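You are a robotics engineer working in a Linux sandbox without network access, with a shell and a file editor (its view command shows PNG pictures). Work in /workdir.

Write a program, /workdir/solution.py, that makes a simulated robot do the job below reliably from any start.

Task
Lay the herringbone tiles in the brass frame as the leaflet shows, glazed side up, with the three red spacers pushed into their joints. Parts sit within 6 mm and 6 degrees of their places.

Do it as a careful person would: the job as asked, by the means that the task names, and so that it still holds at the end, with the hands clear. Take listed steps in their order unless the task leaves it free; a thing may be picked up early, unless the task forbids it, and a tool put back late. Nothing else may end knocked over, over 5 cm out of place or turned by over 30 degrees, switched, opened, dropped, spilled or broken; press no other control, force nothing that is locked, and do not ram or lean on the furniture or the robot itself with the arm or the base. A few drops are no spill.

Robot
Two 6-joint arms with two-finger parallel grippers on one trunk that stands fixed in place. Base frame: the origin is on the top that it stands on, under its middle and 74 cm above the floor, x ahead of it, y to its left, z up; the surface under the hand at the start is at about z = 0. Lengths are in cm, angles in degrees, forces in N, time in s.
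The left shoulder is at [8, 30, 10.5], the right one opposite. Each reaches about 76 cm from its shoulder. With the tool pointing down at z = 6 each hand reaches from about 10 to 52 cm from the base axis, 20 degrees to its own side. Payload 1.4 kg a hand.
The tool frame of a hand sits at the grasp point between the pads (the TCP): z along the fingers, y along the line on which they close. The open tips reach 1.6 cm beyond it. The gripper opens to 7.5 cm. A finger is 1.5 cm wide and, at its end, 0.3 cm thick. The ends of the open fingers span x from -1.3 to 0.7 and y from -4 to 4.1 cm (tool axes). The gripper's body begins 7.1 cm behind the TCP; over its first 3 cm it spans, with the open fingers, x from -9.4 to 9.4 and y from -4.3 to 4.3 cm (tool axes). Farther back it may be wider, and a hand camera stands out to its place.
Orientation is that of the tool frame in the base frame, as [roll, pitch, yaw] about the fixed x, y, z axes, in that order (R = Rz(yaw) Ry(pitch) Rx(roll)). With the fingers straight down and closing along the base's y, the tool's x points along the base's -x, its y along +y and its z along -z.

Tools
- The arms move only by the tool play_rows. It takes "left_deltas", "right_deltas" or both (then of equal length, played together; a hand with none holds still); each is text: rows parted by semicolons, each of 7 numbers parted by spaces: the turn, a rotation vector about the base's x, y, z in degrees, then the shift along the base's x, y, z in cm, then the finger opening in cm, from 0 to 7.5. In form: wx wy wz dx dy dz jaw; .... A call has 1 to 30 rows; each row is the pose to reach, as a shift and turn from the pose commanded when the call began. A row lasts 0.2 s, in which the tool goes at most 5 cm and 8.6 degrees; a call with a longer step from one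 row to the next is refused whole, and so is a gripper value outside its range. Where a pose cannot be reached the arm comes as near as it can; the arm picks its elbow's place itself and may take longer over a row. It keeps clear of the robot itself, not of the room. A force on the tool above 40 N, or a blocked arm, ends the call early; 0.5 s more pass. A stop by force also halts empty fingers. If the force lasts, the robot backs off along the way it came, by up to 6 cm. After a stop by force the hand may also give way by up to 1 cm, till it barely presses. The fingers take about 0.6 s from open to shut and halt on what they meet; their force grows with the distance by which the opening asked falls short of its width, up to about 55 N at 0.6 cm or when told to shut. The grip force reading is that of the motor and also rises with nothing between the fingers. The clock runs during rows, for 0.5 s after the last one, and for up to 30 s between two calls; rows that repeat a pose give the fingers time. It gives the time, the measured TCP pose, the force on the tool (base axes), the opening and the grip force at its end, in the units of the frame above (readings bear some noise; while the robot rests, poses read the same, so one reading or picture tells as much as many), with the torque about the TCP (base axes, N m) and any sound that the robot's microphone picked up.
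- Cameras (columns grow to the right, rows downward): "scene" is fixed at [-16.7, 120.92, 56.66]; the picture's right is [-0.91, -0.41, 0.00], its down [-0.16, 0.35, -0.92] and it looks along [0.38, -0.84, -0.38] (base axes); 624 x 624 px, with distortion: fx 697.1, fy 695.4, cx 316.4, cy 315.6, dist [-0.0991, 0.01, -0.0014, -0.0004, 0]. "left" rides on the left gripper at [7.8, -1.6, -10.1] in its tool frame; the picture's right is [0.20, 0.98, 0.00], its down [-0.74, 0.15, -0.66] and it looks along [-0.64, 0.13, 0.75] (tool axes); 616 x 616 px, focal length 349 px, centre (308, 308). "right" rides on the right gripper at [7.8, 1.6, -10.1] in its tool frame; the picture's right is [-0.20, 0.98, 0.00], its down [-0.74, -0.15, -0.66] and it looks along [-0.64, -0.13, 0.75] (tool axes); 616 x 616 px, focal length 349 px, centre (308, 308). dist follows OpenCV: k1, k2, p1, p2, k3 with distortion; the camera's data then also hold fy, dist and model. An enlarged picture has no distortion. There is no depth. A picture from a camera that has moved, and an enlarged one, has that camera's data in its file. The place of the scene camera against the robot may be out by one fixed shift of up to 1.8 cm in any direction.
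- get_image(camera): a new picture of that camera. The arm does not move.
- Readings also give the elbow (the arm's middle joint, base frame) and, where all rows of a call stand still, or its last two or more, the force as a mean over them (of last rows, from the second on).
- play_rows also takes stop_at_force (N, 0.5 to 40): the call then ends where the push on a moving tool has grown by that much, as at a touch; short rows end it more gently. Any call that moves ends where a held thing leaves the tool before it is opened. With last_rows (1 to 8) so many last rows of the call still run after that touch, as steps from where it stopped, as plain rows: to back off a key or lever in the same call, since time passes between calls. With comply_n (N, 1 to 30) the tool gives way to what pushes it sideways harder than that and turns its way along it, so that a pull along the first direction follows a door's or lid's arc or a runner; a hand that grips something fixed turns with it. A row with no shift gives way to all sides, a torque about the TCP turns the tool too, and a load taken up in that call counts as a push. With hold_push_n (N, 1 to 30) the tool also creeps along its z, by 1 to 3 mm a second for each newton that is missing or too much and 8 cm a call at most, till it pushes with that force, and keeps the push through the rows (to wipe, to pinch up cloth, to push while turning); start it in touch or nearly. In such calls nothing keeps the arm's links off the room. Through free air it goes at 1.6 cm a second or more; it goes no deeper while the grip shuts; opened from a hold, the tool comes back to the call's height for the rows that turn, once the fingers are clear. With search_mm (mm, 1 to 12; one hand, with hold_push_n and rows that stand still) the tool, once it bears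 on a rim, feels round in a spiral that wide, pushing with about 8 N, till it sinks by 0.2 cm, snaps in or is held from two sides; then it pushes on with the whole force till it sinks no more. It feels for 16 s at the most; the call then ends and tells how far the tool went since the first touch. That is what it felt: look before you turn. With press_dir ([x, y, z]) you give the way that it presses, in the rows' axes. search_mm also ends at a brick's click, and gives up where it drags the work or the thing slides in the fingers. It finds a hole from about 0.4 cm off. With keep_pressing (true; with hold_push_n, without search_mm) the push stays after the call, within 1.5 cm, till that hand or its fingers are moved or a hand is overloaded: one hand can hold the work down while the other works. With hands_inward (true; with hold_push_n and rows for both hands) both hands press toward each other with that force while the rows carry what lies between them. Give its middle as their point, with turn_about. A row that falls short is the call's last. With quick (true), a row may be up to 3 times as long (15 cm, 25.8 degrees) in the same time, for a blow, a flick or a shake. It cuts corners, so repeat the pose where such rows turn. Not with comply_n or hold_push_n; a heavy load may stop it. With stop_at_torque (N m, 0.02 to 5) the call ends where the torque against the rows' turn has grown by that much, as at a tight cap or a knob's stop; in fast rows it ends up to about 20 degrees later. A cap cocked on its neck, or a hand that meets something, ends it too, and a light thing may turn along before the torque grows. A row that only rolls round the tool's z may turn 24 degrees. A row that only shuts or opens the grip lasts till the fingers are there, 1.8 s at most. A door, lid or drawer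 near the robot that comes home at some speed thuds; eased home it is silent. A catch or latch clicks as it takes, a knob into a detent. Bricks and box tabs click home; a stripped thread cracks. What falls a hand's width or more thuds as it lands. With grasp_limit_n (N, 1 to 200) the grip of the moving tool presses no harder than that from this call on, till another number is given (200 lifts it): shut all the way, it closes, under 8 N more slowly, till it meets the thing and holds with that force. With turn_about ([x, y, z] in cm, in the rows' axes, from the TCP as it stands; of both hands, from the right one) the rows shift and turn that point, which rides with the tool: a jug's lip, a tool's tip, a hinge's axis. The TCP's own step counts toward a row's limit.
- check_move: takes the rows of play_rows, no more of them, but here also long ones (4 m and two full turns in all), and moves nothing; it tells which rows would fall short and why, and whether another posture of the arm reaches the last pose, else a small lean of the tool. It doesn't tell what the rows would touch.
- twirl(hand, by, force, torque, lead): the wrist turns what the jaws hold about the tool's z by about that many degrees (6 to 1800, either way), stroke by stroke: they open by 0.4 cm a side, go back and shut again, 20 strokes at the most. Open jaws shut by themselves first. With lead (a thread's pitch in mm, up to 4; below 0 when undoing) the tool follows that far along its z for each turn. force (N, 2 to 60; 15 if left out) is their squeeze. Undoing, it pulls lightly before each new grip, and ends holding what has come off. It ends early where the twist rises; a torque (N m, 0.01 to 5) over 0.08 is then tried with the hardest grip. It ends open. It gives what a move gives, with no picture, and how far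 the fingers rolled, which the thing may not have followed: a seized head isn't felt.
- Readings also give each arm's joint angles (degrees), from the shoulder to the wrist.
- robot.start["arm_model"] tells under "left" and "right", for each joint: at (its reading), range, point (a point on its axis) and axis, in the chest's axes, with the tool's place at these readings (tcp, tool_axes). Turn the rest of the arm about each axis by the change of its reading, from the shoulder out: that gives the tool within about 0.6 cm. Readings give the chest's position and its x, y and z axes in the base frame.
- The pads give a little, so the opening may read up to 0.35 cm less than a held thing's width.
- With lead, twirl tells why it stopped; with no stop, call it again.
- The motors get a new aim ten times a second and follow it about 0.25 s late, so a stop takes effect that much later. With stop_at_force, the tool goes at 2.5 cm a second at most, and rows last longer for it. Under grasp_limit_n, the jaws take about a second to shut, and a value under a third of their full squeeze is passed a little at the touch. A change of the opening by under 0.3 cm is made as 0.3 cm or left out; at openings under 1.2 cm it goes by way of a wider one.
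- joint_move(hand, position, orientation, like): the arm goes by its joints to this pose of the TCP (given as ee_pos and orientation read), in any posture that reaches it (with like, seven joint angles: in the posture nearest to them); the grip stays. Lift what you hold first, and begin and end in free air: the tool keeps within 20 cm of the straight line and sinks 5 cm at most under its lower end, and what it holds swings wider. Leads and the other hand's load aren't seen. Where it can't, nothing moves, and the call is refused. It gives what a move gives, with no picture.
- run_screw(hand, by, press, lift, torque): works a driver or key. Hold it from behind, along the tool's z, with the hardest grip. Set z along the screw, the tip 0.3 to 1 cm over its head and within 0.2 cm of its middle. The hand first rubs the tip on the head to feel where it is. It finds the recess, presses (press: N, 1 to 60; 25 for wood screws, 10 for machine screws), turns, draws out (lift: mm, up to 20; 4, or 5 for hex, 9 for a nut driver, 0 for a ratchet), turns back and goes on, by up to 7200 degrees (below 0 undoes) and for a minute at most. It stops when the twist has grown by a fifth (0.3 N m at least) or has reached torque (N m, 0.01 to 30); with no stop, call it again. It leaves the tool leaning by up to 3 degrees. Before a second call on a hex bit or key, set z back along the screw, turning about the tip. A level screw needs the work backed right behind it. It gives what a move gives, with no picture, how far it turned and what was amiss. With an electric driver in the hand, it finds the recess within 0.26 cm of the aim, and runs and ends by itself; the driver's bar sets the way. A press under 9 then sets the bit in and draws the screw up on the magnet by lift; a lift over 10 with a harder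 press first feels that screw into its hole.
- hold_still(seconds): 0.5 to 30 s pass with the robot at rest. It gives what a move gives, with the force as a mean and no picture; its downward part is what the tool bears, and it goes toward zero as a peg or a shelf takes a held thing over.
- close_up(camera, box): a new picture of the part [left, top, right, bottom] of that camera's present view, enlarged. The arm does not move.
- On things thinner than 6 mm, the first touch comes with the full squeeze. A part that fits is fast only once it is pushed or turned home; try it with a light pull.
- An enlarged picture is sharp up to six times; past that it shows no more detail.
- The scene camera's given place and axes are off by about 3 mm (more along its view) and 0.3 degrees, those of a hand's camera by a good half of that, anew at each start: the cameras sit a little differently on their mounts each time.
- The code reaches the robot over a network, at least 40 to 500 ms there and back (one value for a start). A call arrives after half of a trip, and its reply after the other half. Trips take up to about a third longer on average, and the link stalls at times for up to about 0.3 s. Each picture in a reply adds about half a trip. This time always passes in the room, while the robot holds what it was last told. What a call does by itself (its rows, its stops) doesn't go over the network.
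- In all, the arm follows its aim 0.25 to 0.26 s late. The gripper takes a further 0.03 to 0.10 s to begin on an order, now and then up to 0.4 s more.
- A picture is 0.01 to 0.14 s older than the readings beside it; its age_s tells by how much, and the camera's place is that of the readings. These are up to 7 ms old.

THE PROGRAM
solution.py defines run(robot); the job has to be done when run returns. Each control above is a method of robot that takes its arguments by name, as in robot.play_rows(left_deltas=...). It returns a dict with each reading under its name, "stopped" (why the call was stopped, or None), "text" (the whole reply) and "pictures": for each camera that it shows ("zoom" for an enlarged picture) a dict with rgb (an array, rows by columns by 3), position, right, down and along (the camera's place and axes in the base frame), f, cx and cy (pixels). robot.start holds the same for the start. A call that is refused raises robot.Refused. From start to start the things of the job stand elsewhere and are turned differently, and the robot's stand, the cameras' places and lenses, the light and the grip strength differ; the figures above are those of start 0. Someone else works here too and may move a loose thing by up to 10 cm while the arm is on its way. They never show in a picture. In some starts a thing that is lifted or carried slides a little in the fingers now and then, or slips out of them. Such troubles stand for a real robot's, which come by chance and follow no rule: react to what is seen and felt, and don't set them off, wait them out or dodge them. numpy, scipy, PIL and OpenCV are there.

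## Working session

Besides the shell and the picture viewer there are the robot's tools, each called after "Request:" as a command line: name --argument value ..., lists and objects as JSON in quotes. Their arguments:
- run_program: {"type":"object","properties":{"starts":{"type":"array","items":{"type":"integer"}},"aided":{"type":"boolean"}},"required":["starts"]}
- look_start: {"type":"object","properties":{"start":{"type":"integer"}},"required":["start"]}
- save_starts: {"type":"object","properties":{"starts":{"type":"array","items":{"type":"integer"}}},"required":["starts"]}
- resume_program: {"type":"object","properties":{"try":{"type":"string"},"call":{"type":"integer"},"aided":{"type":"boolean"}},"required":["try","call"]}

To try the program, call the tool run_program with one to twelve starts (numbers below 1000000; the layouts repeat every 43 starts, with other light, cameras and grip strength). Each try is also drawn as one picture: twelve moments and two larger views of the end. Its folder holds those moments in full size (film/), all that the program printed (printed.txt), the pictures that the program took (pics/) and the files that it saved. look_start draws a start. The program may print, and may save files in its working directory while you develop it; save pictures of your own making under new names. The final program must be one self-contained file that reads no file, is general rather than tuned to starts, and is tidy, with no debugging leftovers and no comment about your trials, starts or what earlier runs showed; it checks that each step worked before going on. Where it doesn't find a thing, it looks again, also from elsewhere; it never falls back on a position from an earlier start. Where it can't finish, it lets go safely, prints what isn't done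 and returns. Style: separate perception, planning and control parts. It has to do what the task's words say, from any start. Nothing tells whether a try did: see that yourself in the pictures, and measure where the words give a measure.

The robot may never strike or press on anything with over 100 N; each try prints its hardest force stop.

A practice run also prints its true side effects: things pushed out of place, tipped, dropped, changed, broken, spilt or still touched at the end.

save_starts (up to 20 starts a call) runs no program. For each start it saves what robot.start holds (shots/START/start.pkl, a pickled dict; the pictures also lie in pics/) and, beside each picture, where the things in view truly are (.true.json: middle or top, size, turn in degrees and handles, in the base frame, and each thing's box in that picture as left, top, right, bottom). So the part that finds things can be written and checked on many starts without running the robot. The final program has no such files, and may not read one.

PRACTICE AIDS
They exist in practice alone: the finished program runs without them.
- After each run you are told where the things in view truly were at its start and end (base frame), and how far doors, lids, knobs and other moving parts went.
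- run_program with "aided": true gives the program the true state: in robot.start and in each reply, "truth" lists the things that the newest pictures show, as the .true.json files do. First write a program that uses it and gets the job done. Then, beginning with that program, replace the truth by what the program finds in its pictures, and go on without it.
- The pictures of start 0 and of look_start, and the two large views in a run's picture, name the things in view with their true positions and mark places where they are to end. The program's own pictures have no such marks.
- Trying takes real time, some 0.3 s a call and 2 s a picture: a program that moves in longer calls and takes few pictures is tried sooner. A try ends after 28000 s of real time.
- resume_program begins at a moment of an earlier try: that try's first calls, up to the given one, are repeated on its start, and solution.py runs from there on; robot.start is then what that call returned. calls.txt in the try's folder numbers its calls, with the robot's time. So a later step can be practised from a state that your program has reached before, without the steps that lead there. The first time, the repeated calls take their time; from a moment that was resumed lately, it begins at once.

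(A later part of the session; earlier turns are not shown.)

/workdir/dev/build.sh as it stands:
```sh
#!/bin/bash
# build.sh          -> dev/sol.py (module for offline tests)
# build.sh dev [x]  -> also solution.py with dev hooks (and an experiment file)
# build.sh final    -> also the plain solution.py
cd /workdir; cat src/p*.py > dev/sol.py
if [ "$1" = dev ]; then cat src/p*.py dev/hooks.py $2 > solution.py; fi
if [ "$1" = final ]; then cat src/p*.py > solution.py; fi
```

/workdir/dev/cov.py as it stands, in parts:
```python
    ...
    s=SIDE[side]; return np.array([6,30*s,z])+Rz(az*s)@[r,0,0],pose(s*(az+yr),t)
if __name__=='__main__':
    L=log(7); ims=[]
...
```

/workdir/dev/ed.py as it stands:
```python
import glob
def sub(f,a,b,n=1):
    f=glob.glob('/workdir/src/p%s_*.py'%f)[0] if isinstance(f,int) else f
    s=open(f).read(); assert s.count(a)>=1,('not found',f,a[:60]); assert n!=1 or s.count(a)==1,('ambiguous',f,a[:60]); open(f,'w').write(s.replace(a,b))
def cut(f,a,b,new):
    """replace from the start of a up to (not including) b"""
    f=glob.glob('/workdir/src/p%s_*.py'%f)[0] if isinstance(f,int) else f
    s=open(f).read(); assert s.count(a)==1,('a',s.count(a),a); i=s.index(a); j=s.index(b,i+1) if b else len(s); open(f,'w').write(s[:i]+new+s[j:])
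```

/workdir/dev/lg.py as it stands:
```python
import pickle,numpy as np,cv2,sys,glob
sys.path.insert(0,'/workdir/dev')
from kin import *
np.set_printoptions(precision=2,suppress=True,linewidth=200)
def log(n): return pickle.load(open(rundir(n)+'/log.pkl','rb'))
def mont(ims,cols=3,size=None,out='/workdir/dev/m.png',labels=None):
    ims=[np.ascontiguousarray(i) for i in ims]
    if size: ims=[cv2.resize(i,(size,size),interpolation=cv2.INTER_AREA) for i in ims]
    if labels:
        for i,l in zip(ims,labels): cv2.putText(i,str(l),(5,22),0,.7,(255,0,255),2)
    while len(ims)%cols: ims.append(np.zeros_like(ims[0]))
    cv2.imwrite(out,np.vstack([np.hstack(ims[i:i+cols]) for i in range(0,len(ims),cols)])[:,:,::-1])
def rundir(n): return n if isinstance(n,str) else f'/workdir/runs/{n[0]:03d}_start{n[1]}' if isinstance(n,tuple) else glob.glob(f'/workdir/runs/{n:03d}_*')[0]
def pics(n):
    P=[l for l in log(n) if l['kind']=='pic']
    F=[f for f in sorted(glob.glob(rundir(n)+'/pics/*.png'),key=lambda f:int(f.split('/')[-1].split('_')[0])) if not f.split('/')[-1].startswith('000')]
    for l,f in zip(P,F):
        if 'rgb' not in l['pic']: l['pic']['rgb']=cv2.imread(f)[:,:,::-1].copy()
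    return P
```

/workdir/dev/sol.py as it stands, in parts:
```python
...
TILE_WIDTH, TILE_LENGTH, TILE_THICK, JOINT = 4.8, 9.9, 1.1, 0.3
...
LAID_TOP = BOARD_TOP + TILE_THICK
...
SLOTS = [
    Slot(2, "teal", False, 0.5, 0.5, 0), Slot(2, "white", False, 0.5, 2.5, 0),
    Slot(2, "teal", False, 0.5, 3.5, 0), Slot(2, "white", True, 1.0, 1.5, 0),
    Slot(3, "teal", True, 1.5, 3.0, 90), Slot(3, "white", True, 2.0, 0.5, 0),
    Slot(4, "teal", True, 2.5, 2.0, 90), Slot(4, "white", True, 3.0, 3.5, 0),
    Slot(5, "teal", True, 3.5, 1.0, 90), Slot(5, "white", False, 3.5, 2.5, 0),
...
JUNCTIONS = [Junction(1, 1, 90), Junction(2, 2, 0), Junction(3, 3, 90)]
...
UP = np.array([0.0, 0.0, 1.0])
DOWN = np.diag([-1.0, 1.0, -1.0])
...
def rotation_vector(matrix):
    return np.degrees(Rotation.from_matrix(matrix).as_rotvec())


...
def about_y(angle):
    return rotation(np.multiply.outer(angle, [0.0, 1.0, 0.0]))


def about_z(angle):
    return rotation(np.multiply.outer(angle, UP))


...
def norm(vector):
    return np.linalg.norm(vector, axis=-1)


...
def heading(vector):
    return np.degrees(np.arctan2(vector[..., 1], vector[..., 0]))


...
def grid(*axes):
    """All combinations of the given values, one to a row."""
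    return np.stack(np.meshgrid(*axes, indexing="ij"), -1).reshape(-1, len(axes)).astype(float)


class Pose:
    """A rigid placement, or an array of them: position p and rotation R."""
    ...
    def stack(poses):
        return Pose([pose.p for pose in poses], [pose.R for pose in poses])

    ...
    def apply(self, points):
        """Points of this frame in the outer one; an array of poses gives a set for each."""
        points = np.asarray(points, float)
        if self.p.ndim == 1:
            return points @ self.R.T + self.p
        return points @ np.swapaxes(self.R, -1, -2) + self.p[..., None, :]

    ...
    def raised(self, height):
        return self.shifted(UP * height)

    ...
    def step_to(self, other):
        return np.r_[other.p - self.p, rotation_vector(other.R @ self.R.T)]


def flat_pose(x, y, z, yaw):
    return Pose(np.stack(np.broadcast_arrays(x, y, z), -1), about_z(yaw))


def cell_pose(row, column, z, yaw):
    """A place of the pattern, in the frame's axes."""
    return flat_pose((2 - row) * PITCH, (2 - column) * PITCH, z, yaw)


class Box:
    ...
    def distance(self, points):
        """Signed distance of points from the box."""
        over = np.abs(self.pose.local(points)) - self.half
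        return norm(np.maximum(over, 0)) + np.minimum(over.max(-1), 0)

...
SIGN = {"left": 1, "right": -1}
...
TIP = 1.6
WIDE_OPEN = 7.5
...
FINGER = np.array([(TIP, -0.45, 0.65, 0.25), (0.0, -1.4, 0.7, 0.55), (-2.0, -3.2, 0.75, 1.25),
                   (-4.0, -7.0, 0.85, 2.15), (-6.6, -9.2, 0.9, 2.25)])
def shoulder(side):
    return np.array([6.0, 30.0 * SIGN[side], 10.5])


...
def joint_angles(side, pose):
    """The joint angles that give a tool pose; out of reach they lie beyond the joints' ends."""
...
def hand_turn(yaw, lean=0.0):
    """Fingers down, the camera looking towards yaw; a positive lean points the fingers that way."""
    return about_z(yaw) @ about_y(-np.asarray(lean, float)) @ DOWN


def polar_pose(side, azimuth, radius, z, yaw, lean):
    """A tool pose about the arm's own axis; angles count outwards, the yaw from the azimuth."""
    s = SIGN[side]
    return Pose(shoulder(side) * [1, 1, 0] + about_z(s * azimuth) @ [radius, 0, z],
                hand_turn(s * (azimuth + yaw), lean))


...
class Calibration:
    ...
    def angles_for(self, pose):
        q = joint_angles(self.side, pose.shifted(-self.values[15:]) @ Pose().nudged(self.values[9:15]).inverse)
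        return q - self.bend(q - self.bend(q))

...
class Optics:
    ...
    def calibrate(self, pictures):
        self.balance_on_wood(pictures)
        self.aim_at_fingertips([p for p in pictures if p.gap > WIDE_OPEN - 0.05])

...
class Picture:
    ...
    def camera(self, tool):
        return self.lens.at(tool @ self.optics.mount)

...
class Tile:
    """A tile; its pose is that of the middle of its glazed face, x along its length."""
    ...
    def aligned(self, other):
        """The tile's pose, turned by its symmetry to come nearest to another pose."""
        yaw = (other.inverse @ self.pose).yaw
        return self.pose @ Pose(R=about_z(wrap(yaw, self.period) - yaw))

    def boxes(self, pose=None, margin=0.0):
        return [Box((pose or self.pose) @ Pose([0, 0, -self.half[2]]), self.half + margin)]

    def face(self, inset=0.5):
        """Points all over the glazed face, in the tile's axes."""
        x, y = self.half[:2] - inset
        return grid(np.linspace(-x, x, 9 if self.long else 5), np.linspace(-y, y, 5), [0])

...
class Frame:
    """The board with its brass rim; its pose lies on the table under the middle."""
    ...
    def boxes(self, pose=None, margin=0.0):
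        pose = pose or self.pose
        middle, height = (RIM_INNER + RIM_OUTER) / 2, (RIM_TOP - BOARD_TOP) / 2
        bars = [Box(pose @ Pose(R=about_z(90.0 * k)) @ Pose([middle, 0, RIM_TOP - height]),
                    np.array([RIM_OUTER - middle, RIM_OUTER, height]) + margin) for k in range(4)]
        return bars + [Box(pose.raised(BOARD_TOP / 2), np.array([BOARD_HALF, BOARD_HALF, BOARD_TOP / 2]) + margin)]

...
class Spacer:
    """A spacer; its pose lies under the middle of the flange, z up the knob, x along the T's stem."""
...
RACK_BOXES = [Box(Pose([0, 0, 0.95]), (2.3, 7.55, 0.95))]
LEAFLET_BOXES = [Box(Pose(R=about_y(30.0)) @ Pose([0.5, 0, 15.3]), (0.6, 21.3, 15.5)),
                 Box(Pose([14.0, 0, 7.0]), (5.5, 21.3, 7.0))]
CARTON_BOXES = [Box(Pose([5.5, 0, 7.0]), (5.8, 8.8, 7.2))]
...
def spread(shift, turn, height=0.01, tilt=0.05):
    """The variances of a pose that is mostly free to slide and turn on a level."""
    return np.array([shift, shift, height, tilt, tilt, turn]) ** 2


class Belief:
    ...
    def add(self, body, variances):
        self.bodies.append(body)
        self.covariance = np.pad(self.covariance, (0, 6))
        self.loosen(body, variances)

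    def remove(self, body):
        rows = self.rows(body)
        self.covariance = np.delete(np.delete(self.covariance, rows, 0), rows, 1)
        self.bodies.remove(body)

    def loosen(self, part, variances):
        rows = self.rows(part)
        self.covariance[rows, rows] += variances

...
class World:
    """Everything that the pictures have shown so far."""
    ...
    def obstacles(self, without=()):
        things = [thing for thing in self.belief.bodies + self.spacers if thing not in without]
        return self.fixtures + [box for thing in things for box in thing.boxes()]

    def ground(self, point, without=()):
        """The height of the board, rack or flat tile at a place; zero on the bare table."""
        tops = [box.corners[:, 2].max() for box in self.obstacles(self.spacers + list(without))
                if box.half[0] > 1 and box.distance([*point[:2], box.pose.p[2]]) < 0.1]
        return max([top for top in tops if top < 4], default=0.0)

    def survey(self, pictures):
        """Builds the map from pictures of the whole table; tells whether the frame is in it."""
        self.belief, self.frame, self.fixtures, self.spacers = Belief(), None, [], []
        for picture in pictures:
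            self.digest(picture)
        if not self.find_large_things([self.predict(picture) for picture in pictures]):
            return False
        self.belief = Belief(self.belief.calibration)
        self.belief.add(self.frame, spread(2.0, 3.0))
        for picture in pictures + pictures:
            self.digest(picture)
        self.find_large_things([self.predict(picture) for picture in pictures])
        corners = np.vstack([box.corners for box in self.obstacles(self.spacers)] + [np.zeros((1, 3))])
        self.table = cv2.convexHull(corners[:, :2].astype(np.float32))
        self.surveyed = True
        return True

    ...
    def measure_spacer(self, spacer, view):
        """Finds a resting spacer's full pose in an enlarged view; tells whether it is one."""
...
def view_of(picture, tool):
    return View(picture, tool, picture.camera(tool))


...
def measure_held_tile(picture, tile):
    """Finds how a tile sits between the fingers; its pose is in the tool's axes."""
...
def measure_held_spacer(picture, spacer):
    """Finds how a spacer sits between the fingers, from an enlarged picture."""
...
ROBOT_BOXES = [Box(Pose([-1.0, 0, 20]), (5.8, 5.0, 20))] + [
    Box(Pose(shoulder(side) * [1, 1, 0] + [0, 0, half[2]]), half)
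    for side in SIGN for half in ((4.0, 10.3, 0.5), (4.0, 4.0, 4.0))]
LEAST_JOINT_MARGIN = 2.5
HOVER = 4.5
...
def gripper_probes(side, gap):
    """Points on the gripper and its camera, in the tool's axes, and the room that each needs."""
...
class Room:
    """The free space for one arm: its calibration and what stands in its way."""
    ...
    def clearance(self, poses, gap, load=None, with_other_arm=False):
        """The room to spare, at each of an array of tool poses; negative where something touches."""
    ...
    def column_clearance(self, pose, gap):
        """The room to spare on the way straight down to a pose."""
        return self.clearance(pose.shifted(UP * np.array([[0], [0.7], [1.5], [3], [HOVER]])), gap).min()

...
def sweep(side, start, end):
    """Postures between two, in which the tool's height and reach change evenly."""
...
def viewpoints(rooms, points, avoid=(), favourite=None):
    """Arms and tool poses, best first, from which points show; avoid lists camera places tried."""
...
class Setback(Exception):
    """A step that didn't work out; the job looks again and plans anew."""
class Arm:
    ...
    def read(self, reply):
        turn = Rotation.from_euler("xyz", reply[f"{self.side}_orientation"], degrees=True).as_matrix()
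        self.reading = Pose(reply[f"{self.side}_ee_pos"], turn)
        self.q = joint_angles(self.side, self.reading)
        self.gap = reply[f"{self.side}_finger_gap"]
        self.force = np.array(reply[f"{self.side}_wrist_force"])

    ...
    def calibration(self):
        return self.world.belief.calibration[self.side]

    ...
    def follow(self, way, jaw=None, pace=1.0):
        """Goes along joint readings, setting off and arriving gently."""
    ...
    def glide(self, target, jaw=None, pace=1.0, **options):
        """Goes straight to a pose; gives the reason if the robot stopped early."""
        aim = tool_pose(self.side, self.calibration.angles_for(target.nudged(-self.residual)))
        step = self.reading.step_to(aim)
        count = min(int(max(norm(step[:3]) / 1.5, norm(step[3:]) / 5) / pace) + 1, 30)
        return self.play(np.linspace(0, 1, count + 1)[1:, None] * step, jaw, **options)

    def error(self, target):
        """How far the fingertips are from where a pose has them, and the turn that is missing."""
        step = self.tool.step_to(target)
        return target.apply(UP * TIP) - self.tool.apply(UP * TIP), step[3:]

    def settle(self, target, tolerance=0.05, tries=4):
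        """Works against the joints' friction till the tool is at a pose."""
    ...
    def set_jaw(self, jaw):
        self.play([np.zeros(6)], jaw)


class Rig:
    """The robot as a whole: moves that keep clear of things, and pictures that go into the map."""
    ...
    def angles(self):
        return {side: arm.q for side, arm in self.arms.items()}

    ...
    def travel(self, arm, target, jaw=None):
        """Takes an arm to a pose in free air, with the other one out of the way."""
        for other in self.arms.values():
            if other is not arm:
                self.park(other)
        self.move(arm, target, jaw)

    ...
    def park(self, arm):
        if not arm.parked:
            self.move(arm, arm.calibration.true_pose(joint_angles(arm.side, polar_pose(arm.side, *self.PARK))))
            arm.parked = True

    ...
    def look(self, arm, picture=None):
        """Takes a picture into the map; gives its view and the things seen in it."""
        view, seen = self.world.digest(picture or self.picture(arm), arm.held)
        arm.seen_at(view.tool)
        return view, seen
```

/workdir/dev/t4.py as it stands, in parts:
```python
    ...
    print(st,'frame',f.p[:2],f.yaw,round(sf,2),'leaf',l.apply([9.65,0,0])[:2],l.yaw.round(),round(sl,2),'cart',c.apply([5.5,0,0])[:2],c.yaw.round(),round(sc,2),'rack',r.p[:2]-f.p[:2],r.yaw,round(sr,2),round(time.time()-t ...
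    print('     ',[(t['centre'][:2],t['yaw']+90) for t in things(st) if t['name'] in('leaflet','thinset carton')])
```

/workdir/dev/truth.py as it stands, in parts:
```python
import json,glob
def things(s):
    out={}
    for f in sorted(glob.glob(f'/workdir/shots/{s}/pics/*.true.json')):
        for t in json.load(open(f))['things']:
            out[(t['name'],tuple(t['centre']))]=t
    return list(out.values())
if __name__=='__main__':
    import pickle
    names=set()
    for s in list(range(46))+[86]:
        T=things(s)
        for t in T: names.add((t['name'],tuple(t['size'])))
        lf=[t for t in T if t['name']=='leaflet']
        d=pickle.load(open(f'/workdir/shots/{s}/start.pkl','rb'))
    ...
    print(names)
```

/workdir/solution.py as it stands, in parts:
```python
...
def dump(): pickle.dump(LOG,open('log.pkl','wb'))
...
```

```bash
cd /workdir; cat > src/p7_transfers.py <<'E'

# ======================================================================================
# Planning: grasps and transfers
# ======================================================================================

GRIP_DEPTH = 0.7
TILE_OPENINGS, TILE_RELEASE = (6.4, 5.8, 5.35), 5.35
SPACER_OPENINGS, SPACER_RELEASE = (3.4, 2.6), 3.2

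# A grasp is the tool's pose in the thing's axes; lean is its angle from square to the thing.
Hold = namedtuple("Hold", "side grasp lean opening cost")
# The target is the thing's pose as it is let go; final tells whether that is at its goal.
Transfer = namedtuple("Transfer", "hold target final cost")


@lru_cache
def tile_grasps(long):
    """Grasps across a tile's width, with their leans and costs."""
    yaw, lean, offset = grid([0, 180] if long else [0, 90, 180, 270], [0, 8, 16, 24, 32, 40, -10, -22],
                             [0, -1.5, 1.5, -2.8, 2.8] if long else [0, -0.9, 0.9]).T
    turns = hand_turn(yaw, lean)
    corners = Pose(R=turns).apply(grid(FINGER[0, 1:3], [0], [TIP]))
    places = np.column_stack([offset - corners[:, :, 0].mean(1) * 0, 0 * offset, 0 * offset])
    places = (about_z(yaw) @ places[..., None])[..., 0] - corners.mean(1) * [1, 1, 0]
    places[:, 2] = -GRIP_DEPTH - np.abs(lean) / 400 - corners[:, :, 2].min(1)
    return Pose(places, turns), lean, np.where(lean < 0, -lean / 12, (lean / 20) ** 2) + np.abs(offset) * 0.9


@lru_cache
def spacer_grasps():
    """Grasps across a spacer's knob, as low as the flange allows, with their leans and costs."""
    leans = np.array([0, 15, 30, 42, 56, 68, 78, 90, 104, -15, -30, -45, -60, -70, -80, -92, -104])
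    finger = gripper_probes("left", 2 * Spacer.KNOB)[0]
    places = []
    for lean in leans:
        turn = hand_turn(0.0, lean)
        pad = turn @ [0.1, 0, TIP - (0.5 if abs(lean) < 50 else 0.35)]
        near = finger @ turn.T - pad
        places.append(UP * max(1.15, 0.55 - near[norm(near[:, :2]) < Spacer.FLANGE + 0.1, 2].min()) - pad)
    yaw, k = grid(np.arange(0, 360, 10), np.arange(len(leans))).T
    lean = leans[k.astype(int)]
    return Pose(R=about_z(yaw)) @ Pose(np.array(places)[k.astype(int)], hand_turn(0.0, lean)), lean, np.abs(lean) / 30


def strain(room, poses):
    """A cost for tool poses, and the hover above them, that lie near the joints' ends."""
    margin = np.minimum(room.margin(poses), room.margin(poses.raised(HOVER)))
    return np.where(margin > LEAST_JOINT_MARGIN, np.maximum(16 - margin, 0) ** 2 / 80, np.inf)


def find_holds(rooms, thing, pose, angles=None, banned=()):
    """The ways to take a thing that lies at a pose; banned lists tool poses that have failed."""
    tile = isinstance(thing, Tile)
    grasps, leans, costs = tile_grasps(thing.long) if tile else spacer_grasps()
    tools, holds = pose @ grasps, []
    for side, room in rooms.items():
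        cost = costs + strain(room, tools)
        for failed in banned:
            cost = cost + 4 * (norm(tools.p - failed.p) < 1.3) * (np.abs(tools.R - failed.R).max((1, 2)) < 0.3)
        if angles:
            away = np.abs(room.calibration.angles_for(tools.raised(HOVER)) - angles[side]).max(1)
            cost = cost + np.minimum(away, 14) / 14
        left = np.flatnonzero(np.isfinite(cost) & (tools.R[:, 2, 2] < -0.55))
        for rank, opening in enumerate(TILE_OPENINGS if tile else SPACER_OPENINGS):
            if not len(left):
                break
            spare = np.min([room.clearance(tools[left].raised(height), opening) for height in (0, 1.2, HOVER)], 0)
            holds += [Hold(side, grasps[k], leans[k], opening, cost[k] + 0.7 * rank + 3 * max(0.15 - room_left, 0))
                      for k, room_left in zip(left, spare) if room_left >= 0]
            left = left[spare < 0]
    return holds


def release_pose(room, thing, grasp, goal):
    """The lowest pose of a thing above its goal at which the fingers can open, or None."""
    tile = isinstance(thing, Tile)
    for drop in np.arange(0.04, 1.15, 0.06) if tile else [0.0]:
        tool = (goal @ grasp).raised(drop)
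        if room.clearance(Pose.stack([tool]), TILE_RELEASE if tile else SPACER_RELEASE)[0] >= 0.04 * tile:
            clear = room.column_clearance(tool, TILE_RELEASE if tile else SPACER_RELEASE) >= 0
            return goal.raised(drop) if clear else None
    return None


def direct_transfer(rooms, thing, holds, goals):
    """The best way to take a thing straight to one of its goal's equivalent poses, or None."""
    options = []
    for side, room in rooms.items():
        own = [hold for hold in holds if hold.side == side and (isinstance(thing, Tile) or -32 < hold.lean < 22)]
        for goal in goals if own else []:
            strains = strain(room, goal @ Pose.stack([hold.grasp for hold in own]))
            options += [(hold.cost + extra, hold, goal) for hold, extra in zip(own, strains) if np.isfinite(extra)]
    for cost, hold, goal in sorted(options, key=lambda option: option[0])[:60]:
        if target := release_pose(rooms[hold.side], thing, hold.grasp, goal):
            return Transfer(hold, target, True, cost)
    return None


def free_spots(world, thing):
    """Places on the bare table, and how much room there is around each."""
    spots = grid(np.arange(6, 52, 2.0), np.arange(-60, 61, 2.0), [0.5])
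    room = np.min([box.distance(spots) for box in world.obstacles([thing]) + ROBOT_BOXES], 0)
    inside = np.array([cv2.pointPolygonTest(world.table, (x, y), True) for x, y, _ in spots])
    room = np.minimum(room, inside + 3)
    return spots[room > 2.8] * [1, 1, 0], room[room > 2.8]


def footprint_room(room, thing, pose):
    """The distance from a thing at a pose to the nearest other thing."""
    points = pose.apply(thing.face(0) - UP * 0.6 if isinstance(thing, Tile) else np.vstack(Spacer.BODY)[::3])
    return min(box.distance(points).min() for box in room.boxes)


def resting_choices(thing, hold):
    """The leans of the tool at which a held thing can be set down, with a cost for each.

    A spacer that is let go at under about 50 degrees rights itself; else it has to be laid down.
    """
    if isinstance(thing, Tile):
        return [(hold.lean, 0.0)]
    leans = np.clip(hold.lean, [-26, -15, 0, 0], [38, 30, 20, 8])
    choices = {lean: abs(hold.lean - lean) / 18 for lean in leans if abs(hold.lean - lean) < 53}
    lying = hold.lean - np.sign(hold.lean) * 108
    return list(choices.items()) + [(lying, 14.0)] * bool(-26 < lying < 42)


def staged_transfer(world, rooms, thing, holds, goals):
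    """The best way to set a thing down where it can be taken up better, or None."""
    tile = isinstance(thing, Tile)
    spots, space = free_spots(world, thing)
    if not len(spots):
        return None
    reach = {side: norm(spots[:, :2] - shoulder(side)[:2]) for side in SIGN}
    stretch = {side: norm(goals[0].p[:2] - shoulder(side)[:2]) for side in SIGN}
    onward = np.min([np.maximum(np.abs(reach[side] - 31) - 7, 0) ** 2 / 30 + np.maximum(stretch[side] - 44, 0) ** 2 / 25
                     for side in SIGN], 0)
    onward = onward + np.maximum((7.5 if tile and thing.long else 6.0) - space, 0) * 0.6
    options = []
    for side, room in rooms.items():
        kinds = {}
        for hold in sorted((hold for hold in holds if hold.side == side), key=lambda hold: -hold.cost):
            kinds[hold.lean] = hold
        near = np.argsort(onward + np.maximum(reach[side] - 44, 0) / 4 + np.maximum(24 - reach[side], 0) / 4)[:120]
        k, turn = grid(near, np.arange(-90, 91, 30)).T
        k = k.astype(int)
        yaw = heading(spots[k] - shoulder(side)) + turn
        for hold in kinds.values():
            for lean, extra in resting_choices(thing, hold):
                poses = set_down(thing, spots[k], hand_turn(yaw, lean) @ hold.grasp.R.T)
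                cost = hold.cost + extra + onward[k] + strain(room, poses @ hold.grasp) + np.abs(turn) / 200
                if extra > 10:
                    cost += (90 - np.abs(turn)) / 30 + np.abs(reach[side][k] - 30) / 4
                options += [(cost[i], hold, poses[i]) for i in np.argsort(cost)[:150] if np.isfinite(cost[i])]
    fallback, trials = None, 0
    for cost, hold, pose in sorted(options, key=lambda option: option[0])[:400]:
        room = rooms[hold.side]
        if (footprint_room(room, thing, pose) < (1.2 if tile else 1.8)
                or room.column_clearance(pose @ hold.grasp, TILE_OPENINGS[0] if tile else SPACER_OPENINGS[0]) < 0):
            continue
        transfer, trials = Transfer(hold, pose, False, cost + 5), trials + 1
        if not tile or direct_transfer(rooms, thing, find_holds(rooms, thing, pose), goals):
            return transfer
        fallback = fallback or transfer
        if trials > 8:
            break
    return fallback


def set_down(thing, spots, turns):
    """Poses of a thing that just touch the table at some spots."""
    shape = thing.boxes(Pose())[0].corners if isinstance(thing, Tile) else np.vstack(Spacer.BODY)
    lowest = Pose(R=turns).apply(shape)[..., 2].min(-1)
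    return Pose(spots + UP * (0.05 - lowest)[..., None], turns)


def plan_transfer(world, rooms, thing, holds, goals, final=True):
    """The next move of a thing on the way to its goal, or only to a handy place; None if there is none."""
    direct = direct_transfer(rooms, thing, holds, goals) if final else None
    if direct and direct.cost < 6.5:
        return direct
    staged = staged_transfer(world, rooms, thing, holds, goals)
    return min(filter(None, (direct, staged)), key=lambda transfer: transfer.cost, default=None)
E
python - <<'E'
import sys; sys.path.insert(0,'/workdir/dev')
from ed import *
sub(7,'''    places = np.column_stack([offset - corners[:, :, 0].mean(1) * 0, 0 * offset, 0 * offset])
    places = (about_z(yaw) @ places[..., None])[..., 0] - corners.mean(1) * [1, 1, 0]
''','''    places = about_z(yaw)[:, :, 0] * offset[:, None] - corners.mean(1)
''')
E
cd dev; ./build.sh; cat > synth.py <<'E'
from ds import *
import time
def world(st):
    T=things(st); w=World(); g={t['name']:t for t in T}
    c=g.get('thinset carton'); l=g.get('leaflet')
    if c: fx,fy=c['centre'][0]-32,c['centre'][1]-46
    elif l: fx,fy=35,round((l['centre'][1]+7)/5)*5
    else: fx,fy=35,25
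    fy={1:25,2:25}.get(st,fy)
    w.frame=Frame(flat_pose(fx,fy,0,0)); w.belief.add(w.frame,spread(.1,.1))
    def put(p,B): w.fixtures+=[Box(p@b.pose,b.half) for b in B]
    put(flat_pose(fx+13.8,fy+25.6,0,0),RACK_BOXES)
    if l: put(flat_pose(*l['centre'][:2],0,l['yaw']+90)@Pose([-9.65,0,0]),LEAFLET_BOXES)
    if c: put(flat_pose(*c['centre'][:2],0,8)@Pose([-5.5,0,0]),CARTON_BOXES)
    for t in T:
        if t['name'].endswith(' tile'):
            b=Tile(t['name'].split()[1],t['name'].startswith('long'),flat_pose(*t['centre'][:2],1.1,t['yaw'])); w.belief.add(b,spread(.1,.1))
        if 'spacer' in t['name']:
            R=about_z(t['yaw'])@about_y(-t['tilt'] if t['tilt']>3 else 0.)
            s=Spacer(Pose(np.array(t['centre'])-R[:,2]*.6,R)); s.measured=s.turn_known=True
            low=s.pose.apply(np.vstack(Spacer.BODY))[:,2].min()
            if t['centre'][2]<1.3: s.pose=s.pose.raised(-low)
            w.spacers.append(s)
    corners=np.vstack([b.corners for b in w.obstacles(w.spacers)]+[np.zeros((1,3))]); w.table=cv2.convexHull(corners[:,:2].astype(np.float32))
    return w
PARKQ={s:joint_angles(s,polar_pose(s,*Rig.PARK)) for s in SIGN}
def rooms(w,th): return {s:Room(s,w,PARKQ,[th]) for s in SIGN}
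def slot_goals(w,slot):
    g=w.frame.pose@cell_pose(slot.row,slot.column,LAID_TOP,slot.yaw)
    return [g@Pose(R=about_z(float(y))) for y in range(0,360,180 if slot.long else 90)]
if __name__=='__main__':
  import sys
  for st in range(*map(int,sys.argv[1:3])):
    w=world(st); out=[]; t0=time.time(); sp=w.spacers; w.spacers=[]
    for slot in SLOTS:
        C=[t for t in w.tiles if not t.slot and (t.colour,t.long)==(slot.colour,slot.long)]
        if not C: continue
        G=slot_goals(w,slot); th=min(C,key=lambda t:norm(t.pose.p-G[0].p)); s=''
        for k in range(4):
            R=rooms(w,th); H=find_holds(R,th,th.pose); tr=plan_transfer(w,R,th,H,G)
            if tr is None: s+='NONE(%s %s y%.0f h%d)'%(th,th.pose.p[:2].round(),th.pose.yaw,len(H)); th.pose=G[0]; break
            s+='%s%d'%(tr.hold.side[0],tr.hold.lean); th.pose=flat_pose(*tr.target.p[:2],LAID_TOP if tr.final else 1.1,tr.target.yaw)
            if tr.final: break
        th.slot=slot; out.append(s)
    w.spacers=sp
    for th,j in zip(sp,JUNCTIONS):
        G=[w.frame.pose@cell_pose(j.row,j.column,LAID_TOP,j.yaw)]; s='S%d:'%th.pose.tilt
        if th.pose.p[2]>1.5: th.pose=G[0]; continue
        for k in range(4):
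            R=rooms(w,th); H=find_holds(R,th,th.pose); tr=plan_transfer(w,R,th,H,G)
            if tr is None: s+='NONE(%s h%d)'%(th.pose.p[:2].round(),len(H)); th.pose=G[0]; break
            s+='%s%d/%d'%(tr.hold.side[0],tr.hold.lean,tr.target.tilt); th.pose=tr.target
            if tr.final: break
            if 5<th.pose.tilt<60: th.pose=set_down(th,th.pose.p*[1,1,0],about_z(np.random.rand()*360)@about_y(-30.))
        out.append(s)
    print(st,' '.join(out),'t%.0f'%(time.time()-t0),flush=True)
E
(python synth.py 0 22 > /tmp/a.txt &  python synth.py 22 43 > /tmp/b.txt; wait); cat /tmp/a.txt /tmp/b.txt
```

```text
0 l0 l16 l8 l8 l0 r-22 l0 r0 l40 r8 S0:l0/0 S29:l0/0 t1
1 l0 r32l0 l0 l0 l0 l0 l0 r-22 l0 S0:l0/0 S29:l0/0l0/0 t1
2 l0 l16 l0 l8 l0 l-10 l0 l0 NONE(long teal tile [26. 75.] y-28 h0) l24 t1
3 r0 r0 r16 r0 r0 r8 r8 r16 l32 r0 S0:r0/0 S29:l30/0r0/0 S108:r68/30r0/0 t2
4 l0 l16 l0 l0 l0 l24 l0 l16 l0 r16 S0:l-30/0 S29:l0/0 S29:l15/0 t1
5 l8 r16 l16 l8 l8 r24 l0 r0 l0 S0:l-15/0 t1
6 l24 r0 r8 r24 r0 r16 r0 l8 r0 S0:r0/0 S30:r30/0r0/0 S29:l42/3r0/0 t1
7 NONE(square teal tile [66. -3.] y-144 h0) r0 r32 r0 r16 r0 r8 r0 r8 r8 S0:r0/0 t1
8 l16 r8 l32 l16 l24 r8 r8 r0 l0 r0 S0:l30/0r-15/0 S29:l15/0 S29:l15/0 t1
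9 l0 l8 l8 l0 l32 r0l0 l8 l0 r16 S0:l15/0 S29:l0/0 t1
10 l32 r32l0 l0 l16 NONE(long teal tile [36. 32.] y175 h0) l8 l0 l-10 l0 r32 S46:l0/0 S29:l-15/0 t1
11 l0 r32 l16 l8 l0 l0 l8 l0 l8 r16 S0:l0/0 S29:l0/0 t1
12 l16 r8 NONE(square teal tile [65. 21.] y-156 h0) r8 r16 r8 l8 r0 l0 r0 S0:l15/0 S108:l78/39r0/0 S30:l15/0 t1
13 r8 r8 r24 r0 r0 r24 r0 r0 r32 r16 S0:r30/0r0/0 S108:l-70/44r-30/0 S29:l30/0r0/0 t2
14 l8 r16 l24 l16 l40 r-22 l0 r0 l0 r0 S0:l0/0 S8:l0/0 S108:l78/39l15/0 t1
15 l0 r0 l8 r0 l0 r16 l0 r8 l0 r0 S46:l0/0 t1
16 r8 r0 r40 r8 r0 r0 NONE(long teal tile [61. 13.] y67 h0) r0 r0 S0:r-30/0 t1
17 r8 r0 r32 r0 r0 r0 l40r0 r8 l32 r0 S0:r-30/0 S29:l68/30r0/0 S29:r0/0 t1
18 l24 r8 r8 r8 r8 r0 NONE(long teal tile [62. 15.] y44 h0) r16 l8 r24 t1
19 l24 r16 l16 l8 l8 r24 l0 r0 l0 r0 S0:l0/0 t1
20 l16 r8 l32 r8 l24 r8 l8 r0 l0 r0 S59:r-15/0r15/0 S108:NONE([53. 41.] h0) S30:l15/0 t2
21 l24 r8 l24r0 r8 l32 r0 r16 r0 l8 r0 S0:l-30/0 S108:l-70/44r-30/0 S29:r0/0 t1
22 NONE(square teal tile [60. -2.] y-132 h0) r8 r32 r0 r0 r0 r0 r0 r16 r8 S0:l0/0r-15/0 S8:l15/0r0/0 t1
23 l16 r8 l32 r8 l24 r8 l8 r16 l0 r0 S0:l15/0 t1
24 r16 r0 r24 r0 r0 r0 r-22 r0 r24 r0 S108:NONE([ 51. -23.] h0) S0:r0/0 t1
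25 l24 r0 l0r0 r0 r0 r0 r-10 r8 l-10r0 r0 S0:l-15/0 S29:l42/3r0/0 S108:l-70/44r0/0 t2
26 l24 r16 l16 l8 l16 r32 l0 r0 l0 r0 S0:l-30/0 t1
27 r0 r24 l16r0 r0 r16 r0 r8 r0 l32 r0 S0:r0/0 S29:r0/0 t1
28 NONE(square teal tile [65. 25.] y151 h0) r8 l32 r8 l16 r8 NONE(long teal tile [62. 15.] y-119 h0) r-10 l0 r0 S0:l-15/0 S29:r0/0 t1
29 l40 r16 l16 r24 l8 l16 l0 r0 l8 r0 S0:l15/0 S29:l30/0l0/0 S0:l0/0 t1
30 l16 r8 l32 r24 l24 r8 l8 r8 l0 r0 S0:l15/0 S29:r0/0 t1
31 l40 r8 l32 r8 l24 r8 l8 r0 l0 r8 S108:l90/51r42/4r0/0 t1
32 r8 r0 r0 r0 r0 r0 r-10 r0 l32 r8 S108:NONE([54.  2.] h0) S30:l42/3r0/0 t1
33 l16 r8 l32 r8 r0 r8 l8 r8 l0 r0 S29:l15/0 S30:l15/0 t1
34 l16 r8 r8 l24 r8 r0 r8 l0 r0 S0:l-15/0 S108:l90/51r0/0 t1
35 l16 r8 l32 r8 r8 r8 l8 r8 l0 r0 S0:l15/0 S30:l-30/0 S55:r0/0 t1
36 l0 l24 NONE(square teal tile [62. 52.] y-4 h0) l0 l-22 l0 l8 l32 S108:l90/51l0/0 S29:l0/0 S108:NONE([56. 64.] h0) t1
37 l8 r16 l16 l24 l8 r24 l0 r-22 l8 r0 S0:l15/0 S108:NONE([53. 15.] h0) t1
38 r8 r0 r0 r0 r16 r0 r0 r-10 l32 r0 S0:l0/0r0/0 t1
39 l40 l24 l0 l8 l0 l0 l16 r-22 l8 l0 S0:l30/0l0/0 S29:l42/3l0/0 t1
40 l8 r16 l16 r24 l8 r24 l0 r0 l8 r0 S0:l0/0 S29:l0/0 t1
41 l8 l8 l0 l0 l0 l8 l0 l16 l24 S108:l90/51l15/0 S29:l30/0l0/0 t1
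42 NONE(square teal tile [64. -7.] y-128 h0) r0 NONE(square teal tile [62.  2.] y-175 h0) r0 r0 r0 r24 r0 r16 r8 S0:r0/0 S30:l0/0r0/0 t1
```

```bash
cd /workdir; cat > src/p9_hands.py <<'E'

# ======================================================================================
# Control: taking, setting down and pushing things
# ======================================================================================

class Hands:
    """The handling steps; each checks its outcome and raises a Setback if it has failed."""

    def __init__(self, rig):
        self.rig, self.world = rig, rig.world

    def inspect(self, arm, thing):
        """Measures a resting thing from where the arm is; tells whether it showed well enough."""
        view, seen = self.rig.look(arm)
        if isinstance(thing, Tile) or thing not in seen:
            return thing in seen
        enlarged = self.rig.enlarged(arm, view.camera, thing.middle, 2.9)
        return self.world.measure_spacer(thing, view_of(enlarged, view.tool))

    def withdraw(self, arm, height=HOVER):
        """Goes straight up, or as far as the joints allow."""
        room = self.rig.room(arm.side)
        for rise in (height, height * 0.7, height * 0.4):
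            if room.margin(arm.tool.raised(rise)) > 1:
                break
        arm.glide(arm.tool.raised(rise))

    def pick(self, arm, thing, hold):
        """Takes a thing from the hover above it."""
        tile = isinstance(thing, Tile)
        arm.glide((thing.pose @ hold.grasp).raised(1.4 if tile else 2.0), hold.opening)
        if hold.opening < (TILE_OPENINGS if tile else SPACER_OPENINGS)[0] and tile:
            self.rig.look(arm)
        grasp = thing.pose @ hold.grasp
        arm.settle(grasp.raised(1.3 if tile else 1.9), 0.1, tries=2)
        stopped = arm.glide(grasp, pace=0.5)
        note("pick: down", arm.error(grasp), arm.force, stopped)  #DEV
        if stopped or norm(arm.error(grasp)[0]) > 0.42:
            self.withdraw(arm)
            raise Setback(f"the fingers met something on their way down to the {thing}")
        arm.settle(grasp, 0.07, tries=2)
        arm.set_jaw(0.0)
        note("pick: shut", arm.error(grasp), arm.gap)  #DEV
        if not self.fits(arm, thing):
            arm.set_jaw(hold.opening)
            self.world.disturb(thing)
            self.withdraw(arm)
            raise Setback(f"the fingers didn't close on the {thing}")
        self.world.take_off(thing)
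        thing.pose = arm.tool.inverse @ thing.pose
        arm.held = thing
        arm.glide(arm.tool.raised(0.8), pace=0.4)
        self.check_grip(arm)
        self.withdraw(arm, HOVER - 0.8)
        self.check_grip(arm)

    @staticmethod
    def fits(arm, thing):
        width = TILE_WIDTH if isinstance(thing, Tile) else 2 * Spacer.KNOB
        return width - 0.42 < arm.gap < width + 0.15

    def check_grip(self, arm):
        if not self.fits(arm, arm.held):
            raise Setback(f"the {arm.held} has slipped in the fingers")

    def look_holding(self, arm):
        """Measures the held thing and the surroundings from where the arm is."""
        self.check_grip(arm)
        picture, thing = self.rig.picture(arm), arm.held
        if isinstance(thing, Tile):
            measured = measure_held_tile(picture, thing)
        else:
            measured = measure_held_spacer(self.rig.enlarged(arm, picture.camera(Pose()), thing.middle, 2.6), thing)
        seen = self.rig.look(arm, picture)[1]
        note("held", measured, thing.pose.p, rotation_vector(thing.pose.R @ DOWN), "residual", arm.residual, len(seen))  #DEV
        return measured, seen

    def let_go(self, arm, opening):
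        thing, pose = arm.held, arm.tool @ arm.held.pose
        arm.set_jaw(opening)
        arm.held, thing.pose = None, pose
        self.world.put_on(thing)
        arm.glide(arm.tool.raised(1.0), pace=0.5)
        self.withdraw(arm, HOVER - 1.0)

    def carry(self, arm, target):
        self.rig.travel(arm, (target @ arm.held.pose.inverse).raised(HOVER))
        self.check_grip(arm)

    def set_aside(self, arm, target):
        """Sets the held thing down on the table."""
        thing, tile = arm.held, isinstance(arm.held, Tile)
        self.carry(arm, target)
        self.look_holding(arm)
        room = self.rig.room(arm.side)
        if not tile:
            target = set_down(thing, target.p * [1, 1, 0], arm.tool.R @ thing.pose.R)
        tool = target @ thing.pose.inverse
        if footprint_room(room, thing, target) < 0.6 or room.margin(tool) < 1 or room.clearance(
                Pose.stack([tool]), TILE_RELEASE if tile else SPACER_RELEASE)[0] < -0.25:
            raise Setback(f"there is no room for the {thing} at the chosen place")
        arm.glide(tool.raised(0.8))
        arm.glide(tool, pace=0.4)
        self.check_grip(arm)
        self.let_go(arm, TILE_OPENINGS[1] if tile else SPACER_OPENINGS[0])

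    def lay(self, arm, target, goal):
        """Lowers the held tile into its place; goal gives that place as the map has it."""
        tile = arm.held
        self.carry(arm, target)

        def aim():
            if not self.look_holding(arm)[0]:
                raise Setback(f"the {tile} doesn't show between the fingers")
            room = self.rig.room(arm.side)
            release = release_pose(room, tile, tile.pose.inverse, goal(target))
            if release is None or room.margin(release @ tile.pose.inverse) < 1:
                raise Setback(f"the {tile} can't be laid as it is held")
            return release @ tile.pose.inverse, LAID_TOP + TILE_THICK + 0.3 - release.p[2]

        tool, above = aim()
        arm.glide(tool.raised(above + 0.8))
        arm.glide(tool.raised(above), pace=0.5)
        for _ in range(3):
            tool, above = aim()
            shift, turn = arm.error(tool.raised(above))
            note("lay: above", shift, turn, round(above, 2))  #DEV
            arm.settle(tool.raised(above))
            if norm(shift[:2]) < 0.25 and norm(turn) < 2:
                break
        arm.glide(tool.raised(above / 2), pace=0.4)
        arm.glide(tool, pace=0.4)
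        for _ in range(3):
            tool, _ = aim()
            shift, turn = arm.error(tool)
            note("lay: down", shift, turn, arm.force)  #DEV
            if norm(shift[:2]) < 0.07 and abs(turn[2]) < 0.6 and abs(shift[2]) < 0.12:
                break
            arm.settle(tool, 0.04, tries=3)
        self.let_go(arm, TILE_RELEASE)

    def insert(self, arm, target, goal):
        """Pushes the held spacer's blades into their joint."""
        spacer = arm.held
        self.carry(arm, target)

        def aim():
            if not (self.look_holding(arm)[0] and spacer.turn_known):
                raise Setback("the spacer doesn't show between the fingers")
            tool = goal(target) @ spacer.pose.inverse
            room = self.rig.room(arm.side)
            if room.margin(tool) < 1 or room.clearance(Pose.stack([tool]), SPACER_RELEASE)[0] < -0.2:
                raise Setback("the spacer can't be put in as it is held")
            return tool

        tool, above = aim(), Spacer.BLADE + 0.25
        arm.glide(tool.raised(above + 0.8))
        arm.glide(tool.raised(above), pace=0.5)
        for _ in range(4):
            tool = aim()
            shift, turn = arm.error(tool.raised(above))
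            note("insert: above", shift, turn)  #DEV
            arm.settle(tool.raised(above), 0.04)
            if norm(shift[:2]) < 0.1 and norm(turn) < 1.5:
                break
        for height in (0.65, 0.3, 0.0, -0.1):
            stopped = arm.glide(tool.raised(height), pace=0.3)
            note("insert: down", height, arm.error(tool), arm.force, stopped)  #DEV
        self.let_go(arm, SPACER_RELEASE)
E
cat > src/pa_job.py <<'E'

# ======================================================================================
# The job
# ======================================================================================

# Azimuth, radius, height, yaw, lean and finger opening of the survey's viewpoints.
SURVEY = [(0, 29, 16, 0, 0, WIDE_OPEN), (-20, 24, 22, -30, 20, 0.3), (-40, 24, 22, -30, 20, 0.3),
          (-80, 14, 19, 30, 20, 0.3), (-100, 10, 16, -30, 20, 0.3), (-30, 12, 13, 0, 0, 0.3),
          (0, 14, 19, 30, 20, WIDE_OPEN), (20, 24, 22, 0, 20, WIDE_OPEN), (40, 18, 22, 0, 20, WIDE_OPEN),
          (*Rig.PARK, 0.3)]


class Job:
    def __init__(self, robot):
        self.world = World()
        self.rig = Rig(robot, self.world)
        self.hands = Hands(self.rig)
        self.arm = self.rig.arms["right"]

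    def survey(self):
        def visit(arm, stop):
            arm.follow(sweep(arm.side, arm.q, joint_angles(arm.side, polar_pose(arm.side, *stop[:5]))), stop[5])

        for stop in (SURVEY[0], SURVEY[-1]):
            visit(self.rig.arms["right"], stop)
        pictures = []
        for arm in self.rig.arms.values():
            for stop in SURVEY:
                visit(arm, stop)
                pictures.append(self.rig.picture(arm))
            arm.optics.calibrate(pictures[-len(SURVEY):])
            arm.parked = True
        return self.world.survey(pictures)

    def look_at(self, thing, tries=3):
        """Measures a thing from up to a few viewpoints; tells whether it was found."""
        eyes = []
        for _ in range(tries):
            points = (thing.pose.apply(thing.face(0)) if isinstance(thing, Tile)
                      else thing.middle + grid(*[[-1.3, 1.3]] * 3))
            side, pose = next(viewpoints(self.rig.rooms(), points, eyes, self.arm.side), (None, None))
            if side is None:
                return False
            self.arm = self.rig.arms[side]
            eyes.append((pose @ self.arm.optics.mount).p)
            self.rig.travel(self.arm, pose, WIDE_OPEN)
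            if self.hands.inspect(self.arm, thing):
                return True
            if thing not in self.world.tiles + self.world.spacers:
                return False
        return False

    def slot_pose(self, slot):
        return self.world.frame.pose @ cell_pose(slot.row, slot.column, LAID_TOP, slot.yaw)

    def goals(self, place):
        if isinstance(place, Junction):
            return [self.slot_pose(place)]
        return [self.slot_pose(place) @ Pose(R=about_z(yaw)) for yaw in np.arange(0.0, 360, 180 if place.long else 90)]

    def transfer(self, thing, place, final=True):
        """Makes one move of a thing; tells whether that was to its place."""
        fresh = False
        for _ in range(5):
            if isinstance(thing, Spacer) and not thing.measured and not self.look_at(thing):
                raise Setback("the spacer doesn't show")
            rooms = self.rig.rooms([thing])
            holds = find_holds(rooms, thing, thing.pose, self.rig.angles)
            plan = plan_transfer(self.world, rooms, thing, holds, self.goals(place), final)
            if plan is None:
                raise Setback(f"no way to take the {thing}")
            self.arm = arm = self.rig.arms[plan.hold.side]
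            hover = (thing.pose @ plan.hold.grasp).raised(HOVER)
            note("plan", thing, thing.pose.p, round(thing.pose.tilt), arm.side, plan.hold[2:], plan.final, plan.target.p, round(plan.cost, 1))  #DEV
            shift, turn = arm.error(hover)
            if fresh and norm(shift) < 2.5 and norm(turn) < 16:
                break
            self.rig.travel(arm, hover, WIDE_OPEN)
            fresh = self.hands.inspect(arm, thing)
            if not fresh and not self.look_at(thing):
                raise Setback(f"the {thing} isn't where it was")
        else:
            raise Setback(f"the {thing} couldn't be approached")
        self.hands.pick(arm, thing, plan.hold)
        if not plan.final:
            self.hands.set_aside(arm, plan.target)
        else:
            step = self.hands.lay if isinstance(thing, Tile) else self.hands.insert
            step(arm, plan.target, lambda near: min(self.goals(place), key=lambda goal: norm(goal.step_to(near)[3:])))
        seen = self.hands.inspect(arm, thing)
        note("placed", thing, seen, self.slot_pose(place).step_to(thing.aligned(self.slot_pose(place)) if isinstance(thing, Tile) else thing.pose))  #DEV
        return plan.final

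    def run(self):
        self.survey()
        for slot in SLOTS:
            tiles = [t for t in self.world.tiles if not t.slot and (t.colour, t.long) == (slot.colour, slot.long)]
            tile = min(tiles, key=lambda t: norm(t.pose.p - self.slot_pose(slot).p))
            while not self.transfer(tile, slot):
                pass
            tile.slot = slot
        for spacer, junction in zip(list(self.world.spacers), JUNCTIONS):
            while not self.transfer(spacer, junction):
                pass
        self.rig.park(self.arm)


def run(robot):
    Job(robot).run()
E
cat > dev/hooks.py <<'E'


# ---- development hooks ----
import pickle as _pickle, traceback as _traceback, time as _time
np.set_printoptions(precision=2, suppress=True, linewidth=220)
_LOG, _NOTES = [], []
def note(*a):
    line = "[%d p%d] " % (len(_LOG), sum(l[0] in ("get_image", "close_up") for l in _LOG)) + " ".join(
        " ".join(str(np.round(v, 2)) for v in x) if isinstance(x, tuple) else str(x) for x in a)
    _NOTES.append(line)
    if globals().get("VERBOSE"): print(line)
def _strip(r):
    r = {k: v for k, v in r.items() if k != "text"}
    if "pictures" in r: r["pictures"] = {c: {k: v for k, v in p.items() if k != "rgb"} for c, p in r["pictures"].items()}
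    return r
class _Logged:
    def __init__(self, robot):
        self.robot, self.start, self.Refused = robot, robot.start, robot.Refused
    def __getattr__(self, name):
        def call(**kw):
            try: r = getattr(self.robot, name)(**kw)
            except self.Refused as e:
                _LOG.append((name, kw, {"refused": str(e)})); note("REFUSED", e); raise
            _LOG.append((name, kw, _strip(r)))
            return r
        return call
_run = run
def run(robot):
    t = _time.process_time()
    try: globals().get("experiment", _run)(_Logged(robot))
    except Exception: note("CRASH", _traceback.format_exc()[-1500:]); print(_NOTES[-1][-400:])
    finally:
        _pickle.dump((_strip(robot.start), _LOG), open("log.pkl", "wb")); open("notes.txt", "w").write("\n".join(_NOTES) + "\n")
        print("calls", len(_LOG), "pictures", sum(l[0] in ("get_image", "close_up") for l in _LOG), "cpu", round(_time.process_time() - t))
E
cat > dev/build.sh <<'E'
#!/bin/bash
# build.sh          -> dev/sol.py (module for offline tests)
# build.sh dev [x]  -> also solution.py with dev hooks (and an experiment file)
# build.sh final    -> also the plain solution.py (lines marked #DEV left out)
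cd /workdir; cat src/p*.py dev/hooks.py > dev/sol.py
if [ "$1" = dev ]; then cat src/p*.py dev/hooks.py $2 > solution.py; fi
if [ "$1" = final ]; then cat src/p*.py | grep -v '#DEV$' > solution.py; fi
E
cd dev; python - <<'E'
from ed import *
sub(5,'''    def survey(self, pictures):''','''    def take_off(self, thing):
        if thing in self.spacers:
            self.spacers.remove(thing)
        elif thing in self.tiles:
            self.belief.remove(thing)

    def put_on(self, thing):
        """Enters a thing that has been let go at its pose; it sinks onto what lies below."""
        if isinstance(thing, Spacer):
            self.spacers.append(thing)
            return
        level = TILE_THICK + self.ground(thing.pose.p)
        thing.pose, thing.flat = flat_pose(*thing.pose.p[:2], level, thing.pose.yaw), False
        self.belief.add(thing, spread(0.3, 3.0, 0.4, 6.0))

    def disturb(self, thing):
        """Notes that a thing has been touched."""
        if thing in self.spacers:
            thing.measured = False
        elif thing in self.tiles:
            thing.flat = False
            self.belief.loosen(thing, spread(0.4, 5.0, 0.3, 4.0))

    def survey(self, pictures):''')
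sub(5,'''        self.surveyed = True
''','''        for tile in self.tiles:
            self.belief.loosen(tile, spread(0.1, 1.0))
        self.surveyed = True
''')
E
./build.sh dev; cd ..; git add -A >/dev/null; git commit -qm "first job" ; python -c "import ast;ast.parse(open('solution.py').read())"
```

```text
bash: git: command not found
bash: git: command not found
```

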